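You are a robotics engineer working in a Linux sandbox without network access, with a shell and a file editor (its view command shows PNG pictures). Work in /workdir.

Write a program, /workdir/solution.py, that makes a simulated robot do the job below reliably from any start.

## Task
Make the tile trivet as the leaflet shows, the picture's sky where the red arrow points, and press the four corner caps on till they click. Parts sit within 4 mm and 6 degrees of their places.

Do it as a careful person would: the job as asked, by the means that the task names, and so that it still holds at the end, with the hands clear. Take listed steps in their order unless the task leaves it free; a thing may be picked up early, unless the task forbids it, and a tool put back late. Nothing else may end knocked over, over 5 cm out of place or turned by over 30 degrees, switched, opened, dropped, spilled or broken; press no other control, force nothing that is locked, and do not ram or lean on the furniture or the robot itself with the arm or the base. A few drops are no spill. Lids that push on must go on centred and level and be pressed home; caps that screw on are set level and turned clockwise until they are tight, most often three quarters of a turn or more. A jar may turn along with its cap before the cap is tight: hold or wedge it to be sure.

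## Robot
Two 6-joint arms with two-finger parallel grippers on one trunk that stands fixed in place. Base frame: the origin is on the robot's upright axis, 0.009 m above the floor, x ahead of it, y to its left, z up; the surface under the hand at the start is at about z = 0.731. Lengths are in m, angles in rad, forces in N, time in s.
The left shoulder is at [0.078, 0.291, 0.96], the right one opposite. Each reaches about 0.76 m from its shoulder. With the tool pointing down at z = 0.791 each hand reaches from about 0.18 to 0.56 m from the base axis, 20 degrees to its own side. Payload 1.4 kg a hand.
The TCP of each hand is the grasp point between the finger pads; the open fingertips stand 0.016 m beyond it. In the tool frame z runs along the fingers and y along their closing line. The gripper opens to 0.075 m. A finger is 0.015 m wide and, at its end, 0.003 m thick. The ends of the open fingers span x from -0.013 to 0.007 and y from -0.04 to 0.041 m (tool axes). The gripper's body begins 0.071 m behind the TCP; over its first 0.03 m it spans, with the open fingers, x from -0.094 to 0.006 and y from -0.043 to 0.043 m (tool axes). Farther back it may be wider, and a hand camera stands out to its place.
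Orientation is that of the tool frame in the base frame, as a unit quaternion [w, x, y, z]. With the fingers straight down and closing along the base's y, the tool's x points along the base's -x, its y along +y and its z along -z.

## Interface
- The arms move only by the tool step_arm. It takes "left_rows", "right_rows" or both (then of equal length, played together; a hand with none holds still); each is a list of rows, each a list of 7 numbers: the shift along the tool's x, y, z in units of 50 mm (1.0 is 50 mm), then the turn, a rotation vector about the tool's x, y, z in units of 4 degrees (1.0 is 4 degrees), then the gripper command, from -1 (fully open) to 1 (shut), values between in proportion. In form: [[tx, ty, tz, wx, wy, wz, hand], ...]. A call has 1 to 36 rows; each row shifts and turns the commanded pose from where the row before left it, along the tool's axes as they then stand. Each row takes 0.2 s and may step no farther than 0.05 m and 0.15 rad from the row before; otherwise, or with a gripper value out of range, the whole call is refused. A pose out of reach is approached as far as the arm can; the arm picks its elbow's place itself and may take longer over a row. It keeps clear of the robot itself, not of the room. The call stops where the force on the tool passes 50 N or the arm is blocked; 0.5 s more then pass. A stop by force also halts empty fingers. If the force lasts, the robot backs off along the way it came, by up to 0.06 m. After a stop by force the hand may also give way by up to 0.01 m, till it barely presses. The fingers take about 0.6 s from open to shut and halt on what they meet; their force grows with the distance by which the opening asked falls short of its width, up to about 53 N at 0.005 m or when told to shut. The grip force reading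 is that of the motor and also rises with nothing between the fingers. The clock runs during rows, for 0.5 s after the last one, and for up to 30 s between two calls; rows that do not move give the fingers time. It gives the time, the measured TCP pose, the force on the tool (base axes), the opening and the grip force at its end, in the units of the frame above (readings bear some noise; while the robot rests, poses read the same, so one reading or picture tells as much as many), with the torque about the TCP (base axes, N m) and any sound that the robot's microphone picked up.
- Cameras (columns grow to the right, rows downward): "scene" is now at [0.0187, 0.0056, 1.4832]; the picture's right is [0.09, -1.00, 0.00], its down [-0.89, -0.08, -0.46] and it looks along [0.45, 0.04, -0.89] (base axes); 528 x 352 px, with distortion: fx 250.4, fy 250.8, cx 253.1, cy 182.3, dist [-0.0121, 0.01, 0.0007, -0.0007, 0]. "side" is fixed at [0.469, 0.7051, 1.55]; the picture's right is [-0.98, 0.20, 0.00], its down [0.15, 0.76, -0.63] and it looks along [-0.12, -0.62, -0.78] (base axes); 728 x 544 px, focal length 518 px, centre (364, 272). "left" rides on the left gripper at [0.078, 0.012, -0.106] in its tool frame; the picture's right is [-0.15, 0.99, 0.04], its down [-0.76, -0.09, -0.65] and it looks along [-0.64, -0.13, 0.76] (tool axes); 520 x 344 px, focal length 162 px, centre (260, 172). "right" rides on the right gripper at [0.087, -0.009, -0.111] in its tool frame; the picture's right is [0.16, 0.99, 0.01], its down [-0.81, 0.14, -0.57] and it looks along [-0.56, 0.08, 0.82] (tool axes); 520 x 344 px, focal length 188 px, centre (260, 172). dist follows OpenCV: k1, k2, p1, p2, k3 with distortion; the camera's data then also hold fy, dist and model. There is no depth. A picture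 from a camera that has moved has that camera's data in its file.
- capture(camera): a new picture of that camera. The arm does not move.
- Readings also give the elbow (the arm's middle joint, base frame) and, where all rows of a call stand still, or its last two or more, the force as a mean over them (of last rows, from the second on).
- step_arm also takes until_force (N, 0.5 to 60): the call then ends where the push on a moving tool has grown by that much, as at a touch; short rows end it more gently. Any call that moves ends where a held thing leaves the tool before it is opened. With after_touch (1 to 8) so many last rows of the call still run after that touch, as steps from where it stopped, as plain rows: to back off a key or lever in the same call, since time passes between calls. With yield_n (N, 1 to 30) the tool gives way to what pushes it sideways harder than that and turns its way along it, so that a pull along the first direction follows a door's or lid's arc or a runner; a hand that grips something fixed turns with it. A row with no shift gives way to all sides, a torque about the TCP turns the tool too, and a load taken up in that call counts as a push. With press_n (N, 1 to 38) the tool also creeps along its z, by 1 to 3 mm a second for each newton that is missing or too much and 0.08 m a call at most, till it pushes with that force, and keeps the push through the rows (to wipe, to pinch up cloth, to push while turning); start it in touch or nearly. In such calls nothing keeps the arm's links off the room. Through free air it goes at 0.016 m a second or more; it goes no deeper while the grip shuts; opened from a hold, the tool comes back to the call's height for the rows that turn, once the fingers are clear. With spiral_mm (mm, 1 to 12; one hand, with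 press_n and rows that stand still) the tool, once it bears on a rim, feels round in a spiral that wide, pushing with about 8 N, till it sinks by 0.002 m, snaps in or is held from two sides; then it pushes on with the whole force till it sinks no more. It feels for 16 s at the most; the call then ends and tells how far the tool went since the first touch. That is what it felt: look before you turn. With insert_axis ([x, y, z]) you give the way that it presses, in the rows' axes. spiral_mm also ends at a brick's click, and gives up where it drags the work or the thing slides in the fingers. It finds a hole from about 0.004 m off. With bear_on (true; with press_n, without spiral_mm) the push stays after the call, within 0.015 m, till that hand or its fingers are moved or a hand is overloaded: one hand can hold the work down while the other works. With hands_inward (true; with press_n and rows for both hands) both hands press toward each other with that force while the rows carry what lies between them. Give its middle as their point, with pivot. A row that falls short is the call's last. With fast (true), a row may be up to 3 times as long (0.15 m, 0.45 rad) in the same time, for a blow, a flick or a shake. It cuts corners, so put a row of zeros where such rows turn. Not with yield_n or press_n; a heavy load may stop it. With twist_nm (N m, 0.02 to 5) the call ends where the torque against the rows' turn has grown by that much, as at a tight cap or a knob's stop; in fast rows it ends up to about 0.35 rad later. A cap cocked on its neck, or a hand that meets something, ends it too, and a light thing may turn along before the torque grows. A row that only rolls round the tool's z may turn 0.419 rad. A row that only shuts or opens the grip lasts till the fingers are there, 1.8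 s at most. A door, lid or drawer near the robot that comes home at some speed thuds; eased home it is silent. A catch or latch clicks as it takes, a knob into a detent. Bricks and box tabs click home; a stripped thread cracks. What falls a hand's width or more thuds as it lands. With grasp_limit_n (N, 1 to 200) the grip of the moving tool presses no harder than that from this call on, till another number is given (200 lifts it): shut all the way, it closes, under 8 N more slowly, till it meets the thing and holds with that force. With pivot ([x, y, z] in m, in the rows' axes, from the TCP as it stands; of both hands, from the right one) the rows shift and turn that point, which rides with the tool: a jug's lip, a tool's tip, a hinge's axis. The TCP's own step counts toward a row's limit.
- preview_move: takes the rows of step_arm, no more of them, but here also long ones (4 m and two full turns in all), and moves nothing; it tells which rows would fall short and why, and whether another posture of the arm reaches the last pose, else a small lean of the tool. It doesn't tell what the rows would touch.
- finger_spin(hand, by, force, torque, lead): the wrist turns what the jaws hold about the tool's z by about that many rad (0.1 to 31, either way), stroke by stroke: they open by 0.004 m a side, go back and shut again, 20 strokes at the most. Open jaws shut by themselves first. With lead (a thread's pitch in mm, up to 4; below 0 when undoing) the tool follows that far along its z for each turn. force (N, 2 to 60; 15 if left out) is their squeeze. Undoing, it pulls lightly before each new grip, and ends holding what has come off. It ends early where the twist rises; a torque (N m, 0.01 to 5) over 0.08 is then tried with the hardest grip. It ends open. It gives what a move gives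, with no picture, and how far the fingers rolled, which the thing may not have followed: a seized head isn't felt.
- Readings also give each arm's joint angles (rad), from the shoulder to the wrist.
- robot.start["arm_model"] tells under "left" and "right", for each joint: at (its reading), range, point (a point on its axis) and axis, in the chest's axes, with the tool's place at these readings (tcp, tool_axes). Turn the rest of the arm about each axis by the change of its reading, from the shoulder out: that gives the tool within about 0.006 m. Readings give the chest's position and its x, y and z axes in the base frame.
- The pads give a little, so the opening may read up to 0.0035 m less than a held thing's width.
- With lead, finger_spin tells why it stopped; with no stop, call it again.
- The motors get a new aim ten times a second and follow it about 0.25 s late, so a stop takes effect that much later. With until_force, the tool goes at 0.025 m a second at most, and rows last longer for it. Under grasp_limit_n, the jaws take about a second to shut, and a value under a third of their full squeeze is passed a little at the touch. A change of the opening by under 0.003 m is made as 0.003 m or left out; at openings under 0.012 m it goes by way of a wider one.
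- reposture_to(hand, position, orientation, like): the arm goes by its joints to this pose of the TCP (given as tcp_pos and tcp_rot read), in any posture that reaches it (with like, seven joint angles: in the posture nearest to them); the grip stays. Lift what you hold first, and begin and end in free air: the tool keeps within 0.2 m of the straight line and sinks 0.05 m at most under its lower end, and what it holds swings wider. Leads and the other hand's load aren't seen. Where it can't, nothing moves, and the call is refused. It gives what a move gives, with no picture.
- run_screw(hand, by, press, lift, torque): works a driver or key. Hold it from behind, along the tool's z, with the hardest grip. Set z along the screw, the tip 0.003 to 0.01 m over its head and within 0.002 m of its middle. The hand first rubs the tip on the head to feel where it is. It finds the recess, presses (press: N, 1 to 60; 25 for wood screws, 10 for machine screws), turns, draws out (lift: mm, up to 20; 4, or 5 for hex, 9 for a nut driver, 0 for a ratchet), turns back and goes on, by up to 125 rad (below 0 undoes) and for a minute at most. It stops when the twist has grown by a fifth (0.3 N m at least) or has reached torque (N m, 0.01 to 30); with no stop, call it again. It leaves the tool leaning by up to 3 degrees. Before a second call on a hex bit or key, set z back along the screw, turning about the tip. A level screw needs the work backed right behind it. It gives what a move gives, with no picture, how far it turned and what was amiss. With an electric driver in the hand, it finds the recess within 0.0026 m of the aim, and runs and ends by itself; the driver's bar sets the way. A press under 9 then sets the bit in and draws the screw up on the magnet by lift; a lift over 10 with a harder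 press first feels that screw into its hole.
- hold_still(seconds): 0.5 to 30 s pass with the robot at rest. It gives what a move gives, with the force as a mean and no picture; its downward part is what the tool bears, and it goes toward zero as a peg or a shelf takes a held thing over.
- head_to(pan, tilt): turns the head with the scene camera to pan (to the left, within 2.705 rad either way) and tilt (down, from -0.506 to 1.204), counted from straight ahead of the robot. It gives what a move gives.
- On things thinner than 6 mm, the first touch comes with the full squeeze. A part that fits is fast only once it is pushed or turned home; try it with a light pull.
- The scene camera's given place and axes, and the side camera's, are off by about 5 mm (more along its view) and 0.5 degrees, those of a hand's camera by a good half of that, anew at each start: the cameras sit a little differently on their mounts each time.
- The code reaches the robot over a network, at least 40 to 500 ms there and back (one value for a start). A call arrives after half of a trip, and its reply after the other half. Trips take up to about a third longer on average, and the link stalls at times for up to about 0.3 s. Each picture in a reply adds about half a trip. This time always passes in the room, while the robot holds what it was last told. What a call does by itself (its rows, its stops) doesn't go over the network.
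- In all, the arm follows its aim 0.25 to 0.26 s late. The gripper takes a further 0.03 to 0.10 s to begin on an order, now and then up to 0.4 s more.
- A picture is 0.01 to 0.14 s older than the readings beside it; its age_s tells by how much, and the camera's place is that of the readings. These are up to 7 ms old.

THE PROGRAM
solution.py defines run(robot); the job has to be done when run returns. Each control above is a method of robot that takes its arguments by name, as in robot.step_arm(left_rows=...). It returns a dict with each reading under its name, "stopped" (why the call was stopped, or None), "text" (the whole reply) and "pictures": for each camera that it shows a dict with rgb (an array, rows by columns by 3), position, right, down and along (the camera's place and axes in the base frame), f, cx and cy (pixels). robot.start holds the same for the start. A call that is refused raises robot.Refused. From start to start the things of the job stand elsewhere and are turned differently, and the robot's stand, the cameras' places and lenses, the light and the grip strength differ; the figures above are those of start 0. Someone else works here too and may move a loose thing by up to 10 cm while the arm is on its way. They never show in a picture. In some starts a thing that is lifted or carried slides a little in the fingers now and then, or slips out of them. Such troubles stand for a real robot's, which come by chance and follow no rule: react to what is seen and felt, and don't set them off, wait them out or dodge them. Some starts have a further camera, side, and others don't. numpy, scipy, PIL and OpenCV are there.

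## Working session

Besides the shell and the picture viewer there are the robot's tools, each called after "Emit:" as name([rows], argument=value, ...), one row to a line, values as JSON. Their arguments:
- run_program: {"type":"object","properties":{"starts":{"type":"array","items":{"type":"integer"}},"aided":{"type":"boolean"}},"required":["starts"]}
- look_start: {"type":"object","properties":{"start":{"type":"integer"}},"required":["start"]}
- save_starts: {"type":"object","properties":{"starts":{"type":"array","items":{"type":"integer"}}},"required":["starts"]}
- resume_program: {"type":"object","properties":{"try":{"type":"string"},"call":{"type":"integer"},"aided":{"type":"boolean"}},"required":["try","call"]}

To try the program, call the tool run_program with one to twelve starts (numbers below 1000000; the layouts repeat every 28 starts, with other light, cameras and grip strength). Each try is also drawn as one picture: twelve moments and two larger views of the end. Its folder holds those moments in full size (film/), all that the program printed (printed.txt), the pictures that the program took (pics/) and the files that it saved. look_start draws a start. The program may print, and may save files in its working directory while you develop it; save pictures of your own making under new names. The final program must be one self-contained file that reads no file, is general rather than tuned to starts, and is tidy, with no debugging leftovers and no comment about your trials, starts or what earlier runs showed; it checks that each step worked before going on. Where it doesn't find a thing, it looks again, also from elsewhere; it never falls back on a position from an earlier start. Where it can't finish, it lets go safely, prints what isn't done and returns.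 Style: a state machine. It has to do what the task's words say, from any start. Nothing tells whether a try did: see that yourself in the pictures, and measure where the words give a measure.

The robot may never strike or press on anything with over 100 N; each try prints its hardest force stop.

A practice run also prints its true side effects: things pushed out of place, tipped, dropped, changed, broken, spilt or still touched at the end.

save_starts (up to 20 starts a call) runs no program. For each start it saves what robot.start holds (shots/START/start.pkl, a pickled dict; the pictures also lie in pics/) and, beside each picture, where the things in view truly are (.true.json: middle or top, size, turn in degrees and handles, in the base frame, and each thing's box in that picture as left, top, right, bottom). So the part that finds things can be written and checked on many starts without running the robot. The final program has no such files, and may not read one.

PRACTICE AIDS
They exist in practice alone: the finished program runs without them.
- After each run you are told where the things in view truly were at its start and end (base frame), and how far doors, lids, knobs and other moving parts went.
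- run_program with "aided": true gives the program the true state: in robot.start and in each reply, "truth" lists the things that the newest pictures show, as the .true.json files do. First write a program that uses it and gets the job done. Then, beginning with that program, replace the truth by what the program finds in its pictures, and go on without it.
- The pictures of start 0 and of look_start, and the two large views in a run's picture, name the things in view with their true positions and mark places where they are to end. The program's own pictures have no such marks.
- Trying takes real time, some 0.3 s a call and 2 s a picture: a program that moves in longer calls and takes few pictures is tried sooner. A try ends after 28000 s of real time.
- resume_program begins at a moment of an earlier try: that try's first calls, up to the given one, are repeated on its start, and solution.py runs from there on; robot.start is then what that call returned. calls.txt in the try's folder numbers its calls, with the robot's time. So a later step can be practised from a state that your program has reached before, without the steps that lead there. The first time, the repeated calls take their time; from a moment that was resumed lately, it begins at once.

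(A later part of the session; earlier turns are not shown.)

```bash
cd /workdir && cat src/50*.py src/60*.py
```

```text
# ---------------------------------------------------------------- the table and what is on it

TABLE_HEIGHT = 0.735  # roughly; the calibration finds it
CELL = 2 * MM
MAP_X, MAP_Y = np.arange(0, 1.0, CELL), np.arange(-0.9, 0.9, CELL)
COLUMNS = MM * np.array([box(55, 55, 850, 990, 60, y) for y in (-300, 300)])
ALL_TURNS = {"board": np.arange(0, 360, 10) * DEG, "tile": np.arange(0, 360, 15) * DEG,
             "rail": np.arange(-90, 90, 3) * DEG, "cap": np.zeros(1)}
SMALL_TURNS = {"board": np.arange(-12, 13, 2) * DEG, "tile": np.arange(-15, 16, 3) * DEG,
               "rail": np.arange(-5, 6) * DEG, "cap": np.zeros(1)}
FAIR_LIKENESS, GOOD_LIKENESS = 0.5, 0.68


class Part:
    """A piece of the kit: where it lies, and its slot on the board once it is built in."""

    def __init__(self, name, shape):
        self.name, self.shape = name, shape
        self.pose = None
        self.slot = None
        self.score = 0.0


def map_cells(points):
    """Index of the map cell under each point."""
    return (np.clip(np.round((points[..., 1] - MAP_Y[0]) / CELL), 0, len(MAP_Y) - 1).astype(int),
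            np.clip(np.round((points[..., 0] - MAP_X[0]) / CELL), 0, len(MAP_X) - 1).astype(int))


def depth_inside(mask):
    return CELL * cv2.distanceTransform(mask.astype(np.uint8), cv2.DIST_L2, 5)


def footprint(pose, corners):
    """The four corners of a box's base, in map pixels."""
    (x0, y0, _), (x1, y1, _) = corners
    rows, columns = map_cells(carried(pose, np.array([[x0, y0, 0], [x1, y0, 0],
                                                      [x1, y1, 0], [x0, y1, 0]])))
    return np.int32(np.c_[columns, rows])


class Table:
    """What is known of the table top: its height, its free area and the kit's parts."""

    def __init__(self, arms, scale, board_pose):
        self.arms, self.unit = arms, scale * MM
        self.height = board_pose[2, 3] - BOARD_HEIGHT * self.unit
        self.board = Part("board", board_shape(scale))
        self.board.pose = board_pose
        self.parts = [Part(f"tile {column + 1} of row {row + 1}", tile_shape(scale, row, column))
                      for row in range(3) for column in range(4)]
        for name, shape, count in (("short rail", rail_shape(scale, False), 2),
                                   ("long rail", rail_shape(scale, True), 2),
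                                   ("cap", cap_shape(scale), 4)):
            self.parts += [Part(name, shape) for _ in range(count)]
        self.bare = self.top = self.fixtures = self.earlier = self.changed = None
        self.false_finds = []

    def loose(self):
        return [part for part in self.parts if part.slot is None and part.pose is not None]

    def built(self):
        return [part for part in self.parts if part.slot is not None]

    def missing(self):
        return [part for part in self.parts if part.slot is None and part.pose is None]

    def lying_in(self, area):
        return [part for part in self.loose()
                if area[map_cells(carried(part.pose, part.shape.underside))].any()]

    def solids(self, without=None):
        """Shape and pose of the board, as far as it is built, and of the loose parts."""
        return [(part.shape, part.pose) for part in [self.board] + self.loose() if part is not without]

    def laid_flat(self, view):
        rgb, seen = view.from_above(shift(z=self.height), MAP_X, MAP_Y)
        return tones(cv2.GaussianBlur(rgb, (0, 0), 1.5)), seen

    def find_surface(self, view):
        """Maps the bare table: the even surface that surrounds the board."""
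        picture, seen = self.laid_flat(view)
        around = self.area([self.board], 0.08) & ~self.area([self.board], 0.02) & seen
        alike = (np.abs(picture - np.median(picture[around], 0)) < [0.3, 0.07, 0.1]).all(2)
        contrast = length(cv2.morphologyEx(picture, cv2.MORPH_GRADIENT, np.ones((3, 3))))
        patches = ndimage.label(depth_inside(seen & alike & (contrast < 0.04)) > 4 * MM)[0]
        touching = np.flatnonzero(np.bincount(patches[around & (patches > 0)]) > 50)
        span = np.zeros(patches.shape, np.uint8)
        core = np.isin(patches, touching).astype(np.uint8)
        cv2.fillConvexPoly(span, cv2.convexHull(cv2.findNonZero(core)), 1)
        near = MAP_X < self.board.pose[0, 3] + 0.1
        self.bare = depth_inside(~((core > 0) | (patches > 0) & (span > 0) & near)) < 0.01

    def find_fixtures(self):
        """Maps what is neither table nor kit; behind the table's near edge it may stand tall."""
        self.bare |= self.area([self.board] + self.loose(), 0.015)
        self.top = depth_inside(depth_inside(~self.bare) < 0.018) > 0.018
        behind = ~self.top & np.maximum.accumulate(self.top, 1)
        self.fixtures = np.minimum(2 * depth_inside(behind), 0.3)
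        for corners in grown(np.array([PLATFORM, *COLUMNS]), 5 * MM):
            cv2.fillConvexPoly(self.fixtures, footprint(shift(), corners), corners[1, 2] - self.height)

    @staticmethod
    def area(parts, margin, moves=(shift(),)):
        """The map cells under these parts, after each of the moves."""
        mask = np.zeros((len(MAP_Y), len(MAP_X)), np.uint8)
        for part in parts:
            for move in moves:
                bulk = grown(np.outer([-1, 1], part.shape.size), margin)
                cv2.fillConvexPoly(mask, footprint(move @ part.pose, bulk), 1)
        return mask > 0

    def relief(self, without=None):
        """Height of all things above the table, each with a 45 degree skirt as a margin."""
        layers = []
        for shape, pose in self.solids(without):
            for corners in shape.boxes:
                top = pose[2, 3] + corners[1, 2] - self.height
                layers += [(top - skirt, footprint(pose, grown(corners, skirt)))
                           for skirt in np.arange(0, min(top, 0.012), CELL)]
        heights = np.zeros_like(self.fixtures)
        for height, corners in sorted(layers, key=lambda layer: layer[0]):
            cv2.fillConvexPoly(heights, corners, height)
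        return np.maximum(heights, self.fixtures)

    def review(self, view, undisturbed):
        """Follows the board and the loose parts in a new scene picture; forgets what is gone."""
        board = self.board
        guess, _ = view.search(board.shape, board.pose, 0.14, np.arange(-40, 41, 4) * DEG, 5 * MM)
        board.pose, _ = view.measure(board.shape, guess, spread=ON_TABLE * [1, 1, 1e-3, 1e-3, 1e-3, 1])
        for part in self.built():
            part.pose = board.pose @ part.slot
        for part in self.loose():
            if view.shows(carried(part.pose, part.shape.underside)).mean() > 0.8:
                pose, score = view.search(part.shape, part.pose, 0.021, SMALL_TURNS[part.shape.kind], 3 * MM)
                if score < part.score - 0.12:
                    part.pose, undisturbed = None, False
                elif length(origin(pose) - origin(part.pose)) > 0.018:
                    part.pose = pose
                part.score = max(part.score, score - 0.03)
        picture, seen = self.laid_flat(view)
        picture -= np.median(picture[seen & self.bare], 0)
        if undisturbed or self.earlier is None:
            self.earlier = picture
        self.changed = cv2.blur(length(picture - self.earlier), (7, 7)) > 0.12

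    def doubt(self, part):
        """Forgets where a part lies, and is slower to find it there again."""
        self.false_finds.append((part.shape, origin(part.pose)))
        part.pose = None

    def identify(self, view, part):
        """Checks in a close picture which tile lies there, and which way up."""
        turns = np.add.outer(np.arange(0, 360, 90), [-8, 0, 8]).ravel() * DEG
        found = {tile: view.search(tile.shape, part.pose, 0.021, turns, 3 * MM) for tile in self.parts
                 if tile.shape.kind == "tile" and tile.slot is None}
        tile = max(found, key=lambda other: found[other][1] + 0.02 * (other is part))
        pose, score = found[tile]
        if score > GOOD_LIKENESS and (tile is not part or abs(between(part.pose, pose)[5]) > 45 * DEG):
            part.pose = None
            tile.pose, tile.score = pose, FAIR_LIKENESS
            raise Setback(f"the {part.name} looks different from close by")

    def discover(self, views, least):
        """Looks all over the table for the missing parts."""
        missing = self.missing()
        self.match(views, [part for part in missing if part.shape.kind != "cap"], least, 0.09, 0.35)
        self.match(views, [part for part in missing if part.shape.kind == "cap"], least, 0.05, 0.8)
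        self.find_fixtures()

    def match(self, views, missing, least, window, least_table):
        """Gives the parts the best matches that have enough table in a window round them.

        On the board, it only takes places where the picture has changed.
        """
        middle = shift(0.47, -0.05, self.height)
        known = self.bare | self.area([self.board] + self.loose(), 0.012) | (MAP_X < 0.225)
        table = cv2.blur(np.float32(known), (int(window / CELL),) * 2)
        scores, turns = {}, {}
        for shape in {part.shape for part in missing}:
            places, scores[shape], turns[shape] = map(np.array, zip(*(
                view.likeness(shape, middle, (0.35, 0.75), ALL_TURNS[shape.kind], 4 * MM) for view in views)))
            points = carried(middle, places[0])
            scores[shape] -= np.maximum(least_table - table[map_cells(points)], 0)
            for doubted, spot in self.false_finds:
                scores[shape] -= 0.15 * (doubted is shape) * (length(points - spot) < 0.03)
        capped = [part for part in self.built() if part.shape.kind == "cap"]
        while missing:
            taken = self.area(self.loose() + capped, 6 * MM) | self.area([self.board], 6 * MM) & ~self.changed
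            vacant = ~taken[map_cells(points)]
            part = max(missing, key=lambda other: (scores[other.shape] * vacant).max())
            missing.remove(part)
            shape = part.shape
            which, best = np.unravel_index((scores[shape] * vacant).argmax(), scores[shape].shape)
            guess = level(*points[best], turns[shape][which, best])
            pose, score = views[which].search(shape, self.rested(shape, guess, origin(views[which].pose)),
                                              0.004, SMALL_TURNS[shape.kind], 3 * MM)
            if min(score, scores[shape][which, best] + 0.1) > least:
                part.pose, part.score = pose, FAIR_LIKENESS if which else score

    def rested(self, shape, pose, eye):
        """Moves a part that was seen from the eye up along that line, onto the board under it."""
        boxes = grown(self.board.shape.boxes, 2 * MM)
        for height in np.array([RAIL_HEIGHT, TILE_HEIGHT, 0]) * self.unit + self.board.pose[2, 3]:
            higher = shift(*(eye - origin(pose)) * (height - pose[2, 3]) / (eye[2] - pose[2, 3])) @ pose
            points = carried(inverse(self.board.pose) @ higher, shape.underside)[:, None]
            if ((points > boxes[:, 0]) & (points < boxes[:, 1])).all(2).any(1).mean() > 0.5:
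                return higher
        return pose


def find_board(view, shape, height):
    """The bare board's pose anywhere in the scene picture; its height follows from its size."""
    guess, score = view.search(shape, shift(0.47, 0, height), (0.28, 0.55), ALL_TURNS["board"], 6 * MM)
    pose, share = view.fit(shape, guess, [0.02, 0.02, 0.08, 1e-4, 1e-4, 0.1], radii=(6, 4, 3, 2, 2))
    if score < FAIR_LIKENESS or share < 0.4:
        raise Setback("the board is not in view")
    return pose
# ---------------------------------------------------------------- planning

HOVER = 0.045
JAW_ROOM = 0.009
CARRY_TILTS = np.array([-30, -15, 0, 10, 20, 30, 38, 45]) * DEG
BUILD_TILTS = np.array([-10, 0, 5, 10, 15, 20, 25, 30]) * DEG
# Costs rank the ways to do a thing: about 0 is easy, 10 is risky.
DETOUR_COST, AWKWARD_SLOT, AWKWARD_GRASP, HOPELESS = 4.0, 3.0, 9.0, 100.0
Move = collections.namedtuple("Move", "cost arm part grasp goal")


def cheapest(moves):
    return min(moves, key=lambda move: move.cost)


def hand_points(opening):
    """Points on the outside of the gripper and its camera, in the tool's frame."""
    finger = MM * np.array([[7, 0, 16], [-7, 0, 16], [7, 3, 16], [0, 3, 16], [-7, 3, 16], [-17, 3, 6],
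                            [-32, 4, -9], [-55, 15, -32], [-90, 30, -71], [7, 12, -9], [7, 30, -52]])
    body = MM * np.array([[6, 46, -75], [0, 46, -105], [-94, 46, -105], [-80, 30, -170],
                          [-10, 35, -170], [85, 25, -92], [103, 25, -105], [45, 10, -125]])
    half = np.r_[finger + [0, opening / 2, 0], body]
    return np.r_[half, half * [1, -1, 1]]


def opening_for(shape):
    return 2 * shape.size[1] + JAW_ROOM


def grasps_for(shape, building):
    """Tool poses in the part's frame, and what each costs.

    For building, tiles are held at their upper and lower edges, and rails so that the
    hand camera sees one of their holes.
    """
    sides, offsets = np.array([0, 180]), np.zeros(1)
    if shape.kind == "cap":
        sides = np.arange(0, 360, 20)
    elif shape.kind == "tile":
        sides, offsets = (sides, [0.004]) if building else (np.arange(0, 360, 90), [-0.008, 0.004, 0.016])
    else:
        offsets = [shape.size[0] - 0.076] if building else np.linspace(-0.7, 0.7, 7) * shape.size[0]
    side, offset, tilt = combinations(sides * DEG, offsets, BUILD_TILTS if building else CARRY_TILTS)
    corner = 7 * MM * np.sin(tilt)
    spots = spin(Z, side) @ shift(corner - offset, 0, 2 * MM + np.abs(corner))
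    cost = (tilt / (0.25 if building else 0.5)) ** 2 + 2 * (offset / shape.size[0]) ** 2
    return hand_at(spots, tilt), cost


def effort(table, relief, arm, poses, opening):
    """What it costs to have the hand at these poses: infinite out of reach, high among things."""
    cost = np.full(poses.shape[:-2], np.inf)
    able = arm.reaches(poses)
    able[able] = arm.reaches(raised(poses[able], HOVER))
    points = carried(poses[able], hand_points(opening))
    intrusion = np.maximum(relief[map_cells(points)] + table.height - points[..., 2], 0).max(-1, initial=0)
    elbow = arm.joints_for(poses[able])[:, 2]
    cost[able] = (np.minimum((intrusion / 0.0025) ** 2, 4000 * intrusion)
                  + 8 * np.maximum(0.85 - elbow, 0) + 3 * np.maximum(elbow - 2.5, 0))
    return cost


def grasp_costs(table, arm, part, poses, building):
    """The cost of each grasp for the part lying at each of the poses."""
    grasps, cost = grasps_for(part.shape, building)
    return cost + effort(table, table.relief(part), arm, poses[:, None] @ grasps, opening_for(part.shape))


def easiest_grasp(table, part, poses):
    return np.min([grasp_costs(table, arm, part, poses, False).min(1) for arm in table.arms], 0)


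def slot_costs(table, arm, shape, slots, boards):
    """The cost of each grasp at each slot, for each pose of the board, which has to stay in sight."""
    hands = slots[:, None] @ grasps_for(shape, True)[0]
    aside = np.maximum(length(origin(hands @ arm.mount)[..., :2]) - 0.16, 0)
    return 80 * aside + effort(table, table.fixtures, arm, boards[:, None, None] @ hands, opening_for(shape))


def best_of(part, arm, cost, goals, grasps):
    goal, grasp = np.unravel_index(cost.argmin(), cost.shape)
    return Move(cost.min(), arm, part, grasps[grasp], goals[goal])


def best_build(table, part, slots):
    """The cheapest way to bring the part straight to its slot."""
    board = table.board.pose
    return cheapest(best_of(part, arm, grasp_costs(table, arm, part, part.pose[None], True)
                            + slot_costs(table, arm, part.shape, slots, board[None])[0],
                            board @ slots, grasps_for(part.shape, True)[0]) for arm in table.arms)


def resting_places(table, part, reserved=False):
    """Free poses on the table for the part, and what each costs for being cramped."""
    others = [other for other in [table.board] + table.loose() if other is not part]
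    room = depth_inside(table.top & ~(table.area(others, 0) | reserved) & (MAP_X > 0.2))
    turns = {"cap": [0, 90, 180, 270], "tile": np.arange(0, 360, 30), "rail": np.arange(0, 360, 15)}
    x, y, turn = combinations(np.arange(0.24, 0.58, 0.02), np.arange(-0.66, 0.6, 0.02), turns[part.shape.kind])
    poses = level(x, y, table.height, turn * DEG)
    clearance = room[map_cells(carried(poses, part.shape.underside))].min(1)
    free = np.flatnonzero(clearance >= min(0.012, clearance.max()))
    chosen = np.random.default_rng(0).permutation(free)[:1500]
    return poses[chosen], 100 * np.maximum(0.028 - clearance[chosen], 0)


def best_detour(table, part, slots, board, reserved=False):
    """The cheapest move to a place on the table from which the part can be built in."""
    places, cramped = resting_places(table, part, reserved)
    onward = np.min([(grasp_costs(table, arm, part, places, True)
                      + slot_costs(table, arm, part.shape, slots, board[None])[0].min(0)).min(1)
                     for arm in table.arms], 0)
    # Failing that, a place between the arms lets the other one take over.
    onward = np.minimum(onward, 10 + 30 * length(origin(places)[:, :2] - [0.33, 0]))
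    later = DETOUR_COST + cramped + onward + 2 * length(origin(places) - origin(part.pose))
    grasps, counted_twice = grasps_for(part.shape, False)
    return cheapest(best_of(part, arm, grasp_costs(table, arm, part, part.pose[None], False) - counted_twice
                            + grasp_costs(table, arm, part, places, False) + later[:, None],
                            places, grasps) for arm in table.arms)


def touches_for(part, outward):
    """Tool poses with a shut fingertip on the part's top, the way each leans, and what it costs.

    A cap is too small for that: the fingertip goes over it and hooks behind it.
    """
    size, hooked = part.shape.size, part.shape.kind == "cap"
    spots, twists = ([0], [-90, 90]) if hooked else ([-1, 0, 1], [-90, 0, 90])
    x, y, swing, lean, twist = combinations(spots, spots, outward + np.arange(0, 360, 20) * DEG,
                                            np.array([5, 25, 42, 50, 57]) * DEG, np.array(twists) * DEG)
    inner = np.clip(size - 0.01, 0, 0.06)
    spots = level(*carried(part.pose, np.c_[x * inner[0], y * inner[1], 0 * x + size[2]]).T, swing)
    if hooked:
        spots = spots @ shift(size[0] + 2 * MM + 6 * MM * np.tan(lean), 0, -7 * MM)
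    heel = shift(7 * MM * np.cos(twist), -3 * MM * np.sin(twist))
    return hand_at(spots, lean) @ spin(Z, twist) @ heel, swing, (lean / 0.5) ** 2 + np.abs(x) + np.abs(y)


def best_drag(table, part):
    """The best way to drag a part with a fingertip, to where it is easier to grasp."""
    bearing, way = np.meshgrid(np.arange(0, 360, 20) * DEG, np.arange(0.02, 0.11, 0.02), indexing="ij")
    goals = shift(way * np.cos(bearing), way * np.sin(bearing)) @ part.pose
    relief, cells = table.relief(part), map_cells(carried(goals, part.shape.underside))
    bumps = np.abs((relief - table.fixtures)[cells] + table.height - part.pose[2, 3]) + 0.02 * ~table.top[cells]
    goals, crossing = goals.reshape(-1, 4, 4), 3000 * bumps.mean(2).cumsum(1).ravel()
    later = np.minimum(easiest_grasp(table, part, goals), 20 + 60 * length(origin(goals)[:, :2] - [0.35, 0]))
    moves = []
    for arm in table.arms:
        away = origin(part.pose) - SHOULDERS[arm.side]
        hands, swing, cost = touches_for(part, np.arctan2(away[1], away[0]))
        cost += effort(table, relief, arm, hands, 0)
        best = cost.argsort()[:60]
        touches = inverse(part.pose) @ hands[best]
        cost = cost[best] + effort(table, relief, arm, goals[:, None] @ touches, 0)
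        if part.shape.kind == "cap":
            cost += 40 * (1 + np.cos(bearing.reshape(-1, 1) - swing[best]))
        moves.append(best_of(part, arm, cost + (later + crossing + 10 * way.ravel())[:, None], goals, touches))
    return cheapest(moves)


def step_costs(table, steps, boards):
    """What each of the steps costs at best, for each pose of the board."""
    shapes = {part.name: part.shape for part in table.parts}
    return np.array([np.min([(slot_costs(table, arm, shapes[name], slots[:1], boards)[:, 0]
                              + grasps_for(shapes[name], True)[1]).min(1) for arm in table.arms], 0)
                     for name, slots in steps])


def awkwardness(table, steps, boards):
    work = step_costs(table, steps, boards).clip(0, 10)
    return 0.5 * work.sum(0) + 5 * np.maximum(work - AWKWARD_SLOT / 2, 0).sum(0)


def best_tow(table, steps):
    """The best way to pull the board by a peg into easier reach, and the area that it sweeps.

    Its cost is negative if the tow is worth while.
    """
    board = table.board
    present = awkwardness(table, steps, board.pose[None])
    side, tilt = combinations(np.arange(0, 360, 30) * DEG, np.array([0, 20]) * DEG)
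    bearing = np.arange(0, 360, 20) * DEG
    pull = 0.02 * np.c_[np.cos(bearing), np.sin(bearing), 0 * bearing]
    crowd = np.array([carried(part.pose, part.shape.underside) for part in table.loose()])
    tows = []
    for peg in [origin(slots[0]) for name, slots in steps if name == "cap"]:
        stages = [board.pose]
        for _ in range(7):  # the board swings into line behind the peg
            hitch = origin(stages[-1] @ shift(*peg))
            turn = np.cross(hitch - origin(stages[-1]), pull)[:, 2] / (2 * peg @ peg)
            stages.append(level(*(hitch + pull).T, heading(stages[-1]) + turn) @ shift(*-peg))
        stages = np.array(stages[1:])
        near = np.abs(carried(inverse(stages)[:, :, None], crowd)) < board.shape.size + [4 * MM, 4 * MM, 1]
        crossed = np.logical_or.accumulate(near.all(4).any(3)).sum(2).ravel()
        goals = stages.reshape(-1, 4, 4)
        overhang = (~table.top[map_cells(carried(goals, board.shape.underside))]).sum(1)
        later = (awkwardness(table, steps, goals) - present + DETOUR_COST + 2.5 * crossed
                 + 3 * overhang + 15 * length(origin(goals) - origin(board.pose)))
        grasps = hand_at(shift(*peg) @ spin(Z, side) @ shift(3 * MM * tilt, 0, 1.5 * MM + 7 * MM * tilt), tilt)
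        for arm in table.arms:
            cost = effort(table, table.fixtures, arm, np.r_[[board.pose], goals][:, None] @ grasps, 0.02)
            cost = cost[0] + cost[1:] + 4 * tilt + later[:, None]
            far, direction = np.unravel_index(cost.min(1).argmin(), stages.shape[:2])
            tows.append((best_of(board, arm, cost, goals, grasps), stages[:far + 1, direction]))
    tow, stages = min(tows, key=lambda option: option[0].cost)
    return tow, table.area([board], 4 * MM, stages @ inverse(board.pose))


def leaflet(unit):
    """The steps in their order: the part's name and the poses on the board that it may take."""
    def slots(x, y, z, turns):
        return level(x * unit, y * unit, z * unit, np.array(turns) * DEG)

    side, top = PEGS[1]
    packed = TILE_WIDTH * np.array([0.5, 1.5, 2.5])  # the tiles get pushed against the rails
    xs, ys = np.r_[packed - FIELD[0], FIELD[0] - packed[0]], FIELD[1] - packed
    return ([("short rail", slots(x, 0, 0, [90, 270])) for x in (-side, side)]
            + [("long rail", slots(0, top, 0, [0, 180]))]
            + [(f"tile {column + 1} of row {row + 1}", slots(x, y, 0, [0]))
               for row, y in enumerate(ys) for column, x in enumerate(xs)]
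            + [("long rail", slots(0, -top, 0, [0, 180]))]
            + [("cap", slots(*peg, RAIL_HEIGHT, np.arange(0, 360, 20))) for peg in PEGS])
```

```bash
cd /workdir && cat src/70*.py
```

```text
# ---------------------------------------------------------------- handling

HEAD_TILT = 1.05
DRAG_FORCE = {"rail": 3.0, "tile": 3.0, "cap": 1.0}


class Handler:
    """Moves the arms over the table, and handles the loose parts."""

    def __init__(self, robot):
        self.robot = robot
        self.arms = [Arm(robot, side) for side in SHOULDERS]
        self.arm = self.arms[0]  # the one at work
        self.table = None
        self.pan, self.scene_error = None, shift()

    def travel(self, arm, goal):
        """Takes the hand to the goal, over whatever lies between."""
        path = arm.route(goal)
        if self.table:
            points = hand_points(max(arm.width, arm.opening))
            if arm.load:
                points = np.r_[points, carried(arm.hold, arm.load.shape.underside)]
            points = carried(path, points)
            ground = self.table.relief(arm.load)[map_cells(points)] + self.table.height
            lift = (ground + 0.01 - points[..., 2]).max(1).clip(0, 0.12)
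            path = raised(path, ndimage.uniform_filter1d(ndimage.maximum_filter1d(lift, 25), 13))
        arm.follow(np.r_[straight(arm.pose, path[0]), path, straight(path[-1], goal)], 0.04)
        arm.settle(goal, 6 * MM, most_strain=0.05)

    def park(self, arm):
        outward = np.sign(SHOULDERS[arm.side][1])
        aside = hand_at(level(0.2, 0.56 * outward, 0.96, 1.1 * outward))
        if length(origin(aside) - origin(arm.pose)) > 0.03:
            self.travel(arm, aside)

    def call(self, arm, goal):
        """Brings an arm to the goal with the other one out of the way."""
        self.park(next(other for other in self.arms if other is not arm))
        self.arm = arm
        self.travel(arm, goal)

    def overview(self, pan=0.0):
        """The scene camera's picture with both arms out of the way."""
        for arm in sorted(self.arms, key=lambda arm: -abs(arm.pose[1, 3])):
            self.park(arm)
        if pan != self.pan:
            self.robot.head_to(pan=pan, tilt=HEAD_TILT)
            self.pan = pan
        picture = self.robot.capture(camera="scene")["pictures"]["scene"]
        return View(picture, camera_pose(picture) @ self.scene_error)

    def locate(self, view, part, reach):
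        """Measures a loose part in a hand camera's picture."""
        shape = part.shape
        guess, score = view.search(shape, part.pose, reach, SMALL_TURNS[shape.kind], 1.5 * MM)
        pose, share = view.measure(shape, guess, self.table.solids(part))
        if min(score, share) < 0.3 or score + share < 1.1:
            self.table.doubt(part)
            raise Setback(f"the {part.name} is not where it was seen")
        part.pose = pose

    def approach(self, move, opening):
        """Brings the hand just above its grasp on a loose part, steering by eye."""
        _, arm, part, grasp, _ = move
        arm.opening = opening
        self.call(arm, raised(part.pose @ grasp, HOVER))
        view = arm.look()
        if part.shape.kind == "tile":
            self.table.identify(view, part)
        self.locate(view, part, 0.025)
        for attempt in range(5):
            if not arm.reaches(part.pose @ grasp, 0.01):
                break
            arm.go(raised(part.pose @ grasp, part.shape.size[2] + 5 * MM))
            self.locate(arm.look(), part, 0.008)
            if length((origin(part.pose @ grasp) - origin(arm.pose))[:2]) < (2 + 0.4 * attempt) * MM:
                return
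        raise Setback(f"the hand does not get over the {part.name}")

    def touch_down(self, depth):
        """Lowers the hand until it rests lightly on something, about this far below."""
        arm = self.arm
        arm.nudge(-UP * (depth + 2 * MM))
        for _ in range(8):
            before = arm.pose[2, 3]
            arm.nudge(-UP * 2 * MM)
            if before - arm.pose[2, 3] < 0.5 * MM:
                return
        raise Setback("found nothing to rest on")

    def rise(self, height):
        self.arm.settle(raised(self.arm.pose, height), 5 * MM, most_strain=0.15)

    def let_go(self, room=6 * MM):
        arm = self.arm
        arm.grip(arm.width + room)
        arm.load = arm.hold = None
        self.rise(0.025)

    def pick(self, move):
        _, arm, part, grasp, _ = move
        self.approach(move, opening_for(part.shape))
        arm.settle(part.pose @ grasp, 1.2 * MM)
        arm.grip(0)
        if abs(arm.width - 2 * part.shape.size[1] + 1 * MM) > 3 * MM:
            raise Setback(f"the fingers missed the {part.name}")
        along, _, deep = origin(inverse(arm.pose) @ part.pose) - origin(inverse(grasp))
        arm.load, arm.hold = part, shift(along, 0, deep) @ inverse(grasp)
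        part.score = FAIR_LIKENESS
        arm.go(raised(arm.pose, 0.02))
        self.check_hold(arm.look())

    def check_hold(self, view):
        """Measures how the part sits in the fingers."""
        arm, shape = self.arm, self.arm.load.shape
        if not arm.holds():
            raise Setback(f"the {arm.load.name} slipped out")
        turn, spread = np.arctan2(-arm.hold[1, 0], arm.hold[1, 1]), IN_HAND * OUTLINE_ONLY
        if shape.kind != "cap":
            turn, spread = np.round(turn / (90 * DEG)) * 90 * DEG, IN_HAND
        slides = shift(*combinations(np.arange(-12, 13) * MM, [-MM, 0, MM]))
        slides = slides[length(origin(slides)) < shape.size[0] / 3]
        pose, share = view.fit(shape, view.choose(shape, arm.pose @ slides @ arm.hold @ spin(Z, turn)), spread)
        if share < 0.4:
            raise Setback(f"the {arm.load.name} has shifted in the fingers")
        arm.hold = inverse(arm.pose) @ pose @ spin(Z, -turn)

    def put_down(self, goal):
        """Sets the held part on the table."""
        arm, part = self.arm, self.arm.load
        self.travel(arm, raised(goal @ inverse(arm.hold), HOVER))
        if not arm.holds():
            raise Setback(f"the {part.name} slipped out")
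        arm.go(raised(goal @ inverse(arm.hold), 4 * MM))
        self.touch_down((arm.pose @ arm.hold)[2, 3] - self.table.height)
        pose = arm.pose @ arm.hold
        part.pose = level(pose[0, 3], pose[1, 3], self.table.height, heading(pose))
        self.let_go()

    def drag(self, move):
        """Slides a part along with the shut fingers bearing on it."""
        _, arm, part, touch, goal = move
        way = origin(goal) - origin(part.pose)
        self.approach(move, 0)
        arm.settle(raised(part.pose @ touch, 8 * MM), 2 * MM)
        arm.go(part.pose @ touch)
        arm.press(DRAG_FORCE[part.shape.kind])
        arm.nudge(way * (1 + 4 * MM / length(way)))
        arm.press(0)
        part.pose, part.score = shift(*way) @ part.pose, GOOD_LIKENESS
        self.rise(0.03)
```

```bash
cd /workdir && cat src/75*.py
```

```text
# ---------------------------------------------------------------- building

MOST_PECKS = 20


class Builder(Handler):
    """Fits the parts to the board."""

    def sight_board(self, view):
        """The board's pose as the working arm's camera sees it now."""
        arm, board = self.arm, self.table.board
        others = [(arm.load.shape, arm.pose @ arm.hold)] if arm.load else []
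        pose, share = view.measure(board.shape, board.pose, others)
        if share < 0.78:
            guess, _ = view.search(board.shape, board.pose, 0.03, SMALL_TURNS["board"], 2 * MM)
            pose, share = max((pose, share), view.measure(board.shape, guess, others),
                              key=lambda found: found[1])
        if share < 0.5:
            raise Setback("the board is not where it was")
        board.pose = level(pose[0, 3], pose[1, 3], board.pose[2, 3], heading(pose))
        return pose

    def hand_to(self, arm, hand, opening):
        """Lowers the empty hand to a pose on the board; returns that pose in the base frame."""
        arm.opening = opening
        self.call(arm, raised(self.table.board.pose @ hand, 0.022))
        hand = self.sight_board(arm.look()) @ hand
        arm.settle(raised(hand, 0.014), 2.5 * MM)
        arm.settle(hand, 1.4 * MM)
        return hand

    def fingers_to(self, spot, turns=(0, 180)):
        """Brings the handier arm's shut fingers to a spot on the board, a flat side toward its y."""
        turn, tilt, roll = combinations(np.array(turns) * DEG, BUILD_TILTS, np.array([-10, 0, 10]) * DEG)
        hands = hand_at(spot @ spin(Z, turn) @ shift(z=7 * MM * np.abs(np.sin(tilt))), tilt, roll)
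        poses = self.table.board.pose @ hands
        costs = np.array([effort(self.table, self.table.fixtures, arm, poses, 0)
                          + 0.2 * length(arm.joints_for(poses) - arm.joints) + 2 * (arm is not self.arm)
                          + (tilt / 0.3) ** 2 + (roll / 0.12) ** 2 for arm in self.arms])
        if np.isinf(costs.min()):
            raise Setback("the board is out of reach")
        which, best = np.unravel_index(costs.argmin(), costs.shape)
        return self.hand_to(self.arms[which], hands[best], 0)

    def tow(self, move):
        """Pulls the board along the table by one of its pegs."""
        arm = move.arm
        self.hand_to(arm, move.grasp, 0.02)
        arm.grip(0)
        if not 2 * MM < arm.width < 0.01:
            raise Setback("the fingers missed the peg")
        goal = move.goal @ move.grasp
        strain = arm.settle(raised(goal, arm.pose[2, 3] - goal[2, 3]), 5 * MM, most_strain=0.1)
        arm.nudge(-0.8 * strain, 0.01)
        self.let_go(0.025)

    def align(self, goal, tolerance):
        """Steers the held part to a pose over the board by eye; returns the board's pose."""
        arm = self.arm
        for attempt in range(10):
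            view = arm.look()
            self.check_hold(view)
            board = self.sight_board(view)
            if self.miss(board @ goal) < tolerance * (1 + 0.15 * attempt):
                return board
            self.steer(board @ goal, tolerance, 2)
        raise Setback(f"the {arm.load.name} does not come to rest over its place")

    def steer(self, place, tolerance, tries):
        """Brings the held part to a place by the arm's readings."""
        for _ in range(tries):
            if self.miss(place) > tolerance:
                self.arm.go(place @ inverse(self.arm.hold))

    def offset(self, place):
        """How far the two ends of the held part are from a place, in its axes."""
        ends = np.outer([-1, 1], [self.arm.load.shape.size[0], 0, 0])
        return carried(inverse(place) @ self.arm.pose @ self.arm.hold, ends) - ends

    def miss(self, place):
        return length(self.offset(place) * [1, 1, 0.4]).max()

    def release(self, slot):
        """Lets go of the held part on the board."""
        pose = self.arm.pose @ self.arm.hold
        self.arm.load.pose = level(pose[0, 3], pose[1, 3], (self.table.board.pose @ slot)[2, 3], heading(pose))
        self.let_go()

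    def thread(self, slot):
        """Lowers the held rail onto its pegs; returns its slot's pose in the base frame."""
        arm = self.arm
        peg_top = PEG_HEIGHT * self.table.unit - arm.load.shape.boxes[-1, 0, 2]
        for _ in range(4):
            place = self.align(raised(slot, peg_top + 4 * MM), 0.9 * MM) @ slot
            arm.nudge(-UP * 0.015, 0.004)
            for radius in 4 * MM, 7 * MM, 10 * MM, 13 * MM:
                if self.offset(place)[:, 2].max() > peg_top - 5 * MM:
                    arm.stir(radius)
            if self.offset(place)[:, 2].max() < peg_top - 5 * MM:
                return place
            arm.nudge(UP * 0.014)
        raise Setback("the rail does not go onto its pegs")

    def fit_rail(self, part, slot):
        """Threads a rail onto its two pegs, presses it down and feels that it is."""
        place = self.thread(slot)
        tiled = any(other.shape.kind == "tile" for other in self.table.built())
        self.touch_down(max(self.offset(place)[:, 2].mean() - tiled * TILE_HEIGHT * self.table.unit, 0))
        self.release(slot)
        for along in 0, 0.7, -0.7, 0:
            above = self.fingers_to(raised(slot, 0.012) @ shift(*part.shape.size * [along, 0, 1]),
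                                    range(0, 360, 30))
            self.arm.nudge(-UP * 0.024)
            gap = 0.012 - (above - self.arm.pose)[2, 3]
            self.rise(0.025)
            if along == 0 and -5 * MM < gap < 1.5 * MM:
                return
        raise Setback("the rail does not go all the way down")

    def push_tile(self, slot, turn, way):
        """Pushes a tile home along its y, turned by turn, from this far out."""
        spot = slot @ spin(Z, turn) @ shift(0, -TILE_WIDTH / 2 * self.table.unit - way - 0.011, 3 * MM)
        self.fingers_to(spot)
        direction = (self.table.board.pose @ spot)[:3, 1]
        self.arm.nudge(direction * (way + 0.014))
        self.arm.nudge(-direction * 0.011)
        self.rise(0.025)

    def misplacement(self, view, board, part, slot):
        """How far a tile lies from its slot (x, y and turn), and how sure that is."""
        whole, place = self.table.board.shape, board @ slot
        guess, score = view.search(whole.joined(part.shape, slot).excerpt(part.shape, slot), place,
                                   0.015, SMALL_TURNS["tile"], 1.5 * MM)
        pose, share = view.measure(part.shape, guess)
        return between(place, pose if share > 0.7 else guess)[[0, 1, 5]], score

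    def true_up(self, part, slot):
        """Looks at a tile on the board and pushes it until it sits in its slot."""
        for tolerance in np.array([1.8, 2.2, 2.6, 3, 3.5]) * MM:
            view = self.arm.look()
            (x, y, turn), score = self.misplacement(view, self.sight_board(view), part, slot)
            if score < FAIR_LIKENESS:
                break
            if max(abs(x), abs(y), abs(turn) * 0.04) < tolerance:
                return
            if x > tolerance and slot[0, 3] < TILE_WIDTH * self.table.unit:
                self.push_tile(slot @ shift(0, y), np.pi / 2, x)
            else:
                self.push_tile(slot, 0, max(-y, 0) + 2 * MM)
        raise Setback(f"the {part.name} is not in its place")

    def slide_in(self, start, way):
        """Slides a row's last tile up along the right rail, past its neighbour's corner."""
        arm, right, up = self.arm, start[:3, 0], start[:3, 1]
        for sideways in np.array([9, -4, -2, -2, 6, 4]) * MM:
            arm.nudge(right * sideways)
            arm.nudge(up * 0.02)
            if self.offset(start)[:, 1].mean() > 0.012:
                arm.nudge(up * (way - 0.02))
                return
            arm.nudge(-up * 0.02)
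        raise Setback("the row's last tile does not go in")

    def lay_tile(self, part, slot):
        """Sets a tile against its neighbour or rail, short of its place, and pushes it home."""
        width, short = TILE_WIDTH * self.table.unit, 0.013
        column = round(slot[0, 3] / width + 1.5)
        start = slot @ (shift(-4 * MM, -width - 8 * MM) if column == 3 else shift(4 * MM, -short))
        self.align(raised(start, 0.019), 2 * MM)
        board = self.align(raised(start, 2.5 * MM), 1.3 * MM)
        if column == 3:
            self.slide_in(board @ start, (slot - start)[1, 3] - short)
        else:
            self.arm.nudge(board[:3, 0] * -9 * MM)
        self.touch_down(1 * MM)
        _, y, height = self.offset(board @ slot).mean(0)
        if height > 5 * MM:
            raise Setback(f"the {part.name} rests on something")
        self.release(slot)
        self.push_tile(slot, 0, -y)
        if column == 2:
            self.push_tile(slot, np.pi / 2, 0)
        self.true_up(part, slot)

    def peck(self, slot):
        """Dabs the held cap down where its peg most likely is, until it drops over it."""
        arm, hover, on_top = self.arm, shift(z=0.012), 6.5 * MM
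        grid = np.arange(-4.5, 5, 0.5) * MM
        spots = np.c_[tuple(combinations(grid, grid))]
        chance = 1 / (1 + (length(spots) / (3 * MM)) ** 2) ** 2
        for attempt in range(MOST_PECKS):
            if attempt % 4 == 0:
                place = self.align(slot @ hover, 1.5 * MM) @ slot
            aim = place @ shift(*spots[chance.argmax()])
            self.steer(aim @ hover, 0.9 * MM, 4)
            arm.go(raised(aim, 2 * MM) @ inverse(arm.hold), 0.004)
            chance *= 1 - 0.8 * np.exp(-(length(spots - self.offset(place).mean(0)[:2]) / (1.8 * MM)) ** 2)
            arm.press(4)
            x, y, height = self.offset(place).mean(0)
            if arm.clicked or height < on_top - 3.5 * MM and np.hypot(x, y) < 6 * MM and arm.holds():
                return
            on_top = np.clip(height, on_top, 0.01)
            arm.press(0)
            arm.nudge(origin(hover))
        raise Setback("the cap does not go onto its peg")

    def press_cap(self, part, slot):
        """Sets a cap on its peg and presses it, at last from on top, until it clicks."""
        self.arm.clicked = False
        self.peck(slot)
        clicked = self.arm.press_home()
        self.release(slot)
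        for _ in range(2):
            if not clicked:
                self.fingers_to(raised(slot, part.shape.size[2] + 4 * MM), range(0, 360, 30))
                self.arm.clicked = False
                clicked = self.arm.press_home()
                self.rise(0.025)
        if not clicked:
            raise Setback("the cap does not click")
```

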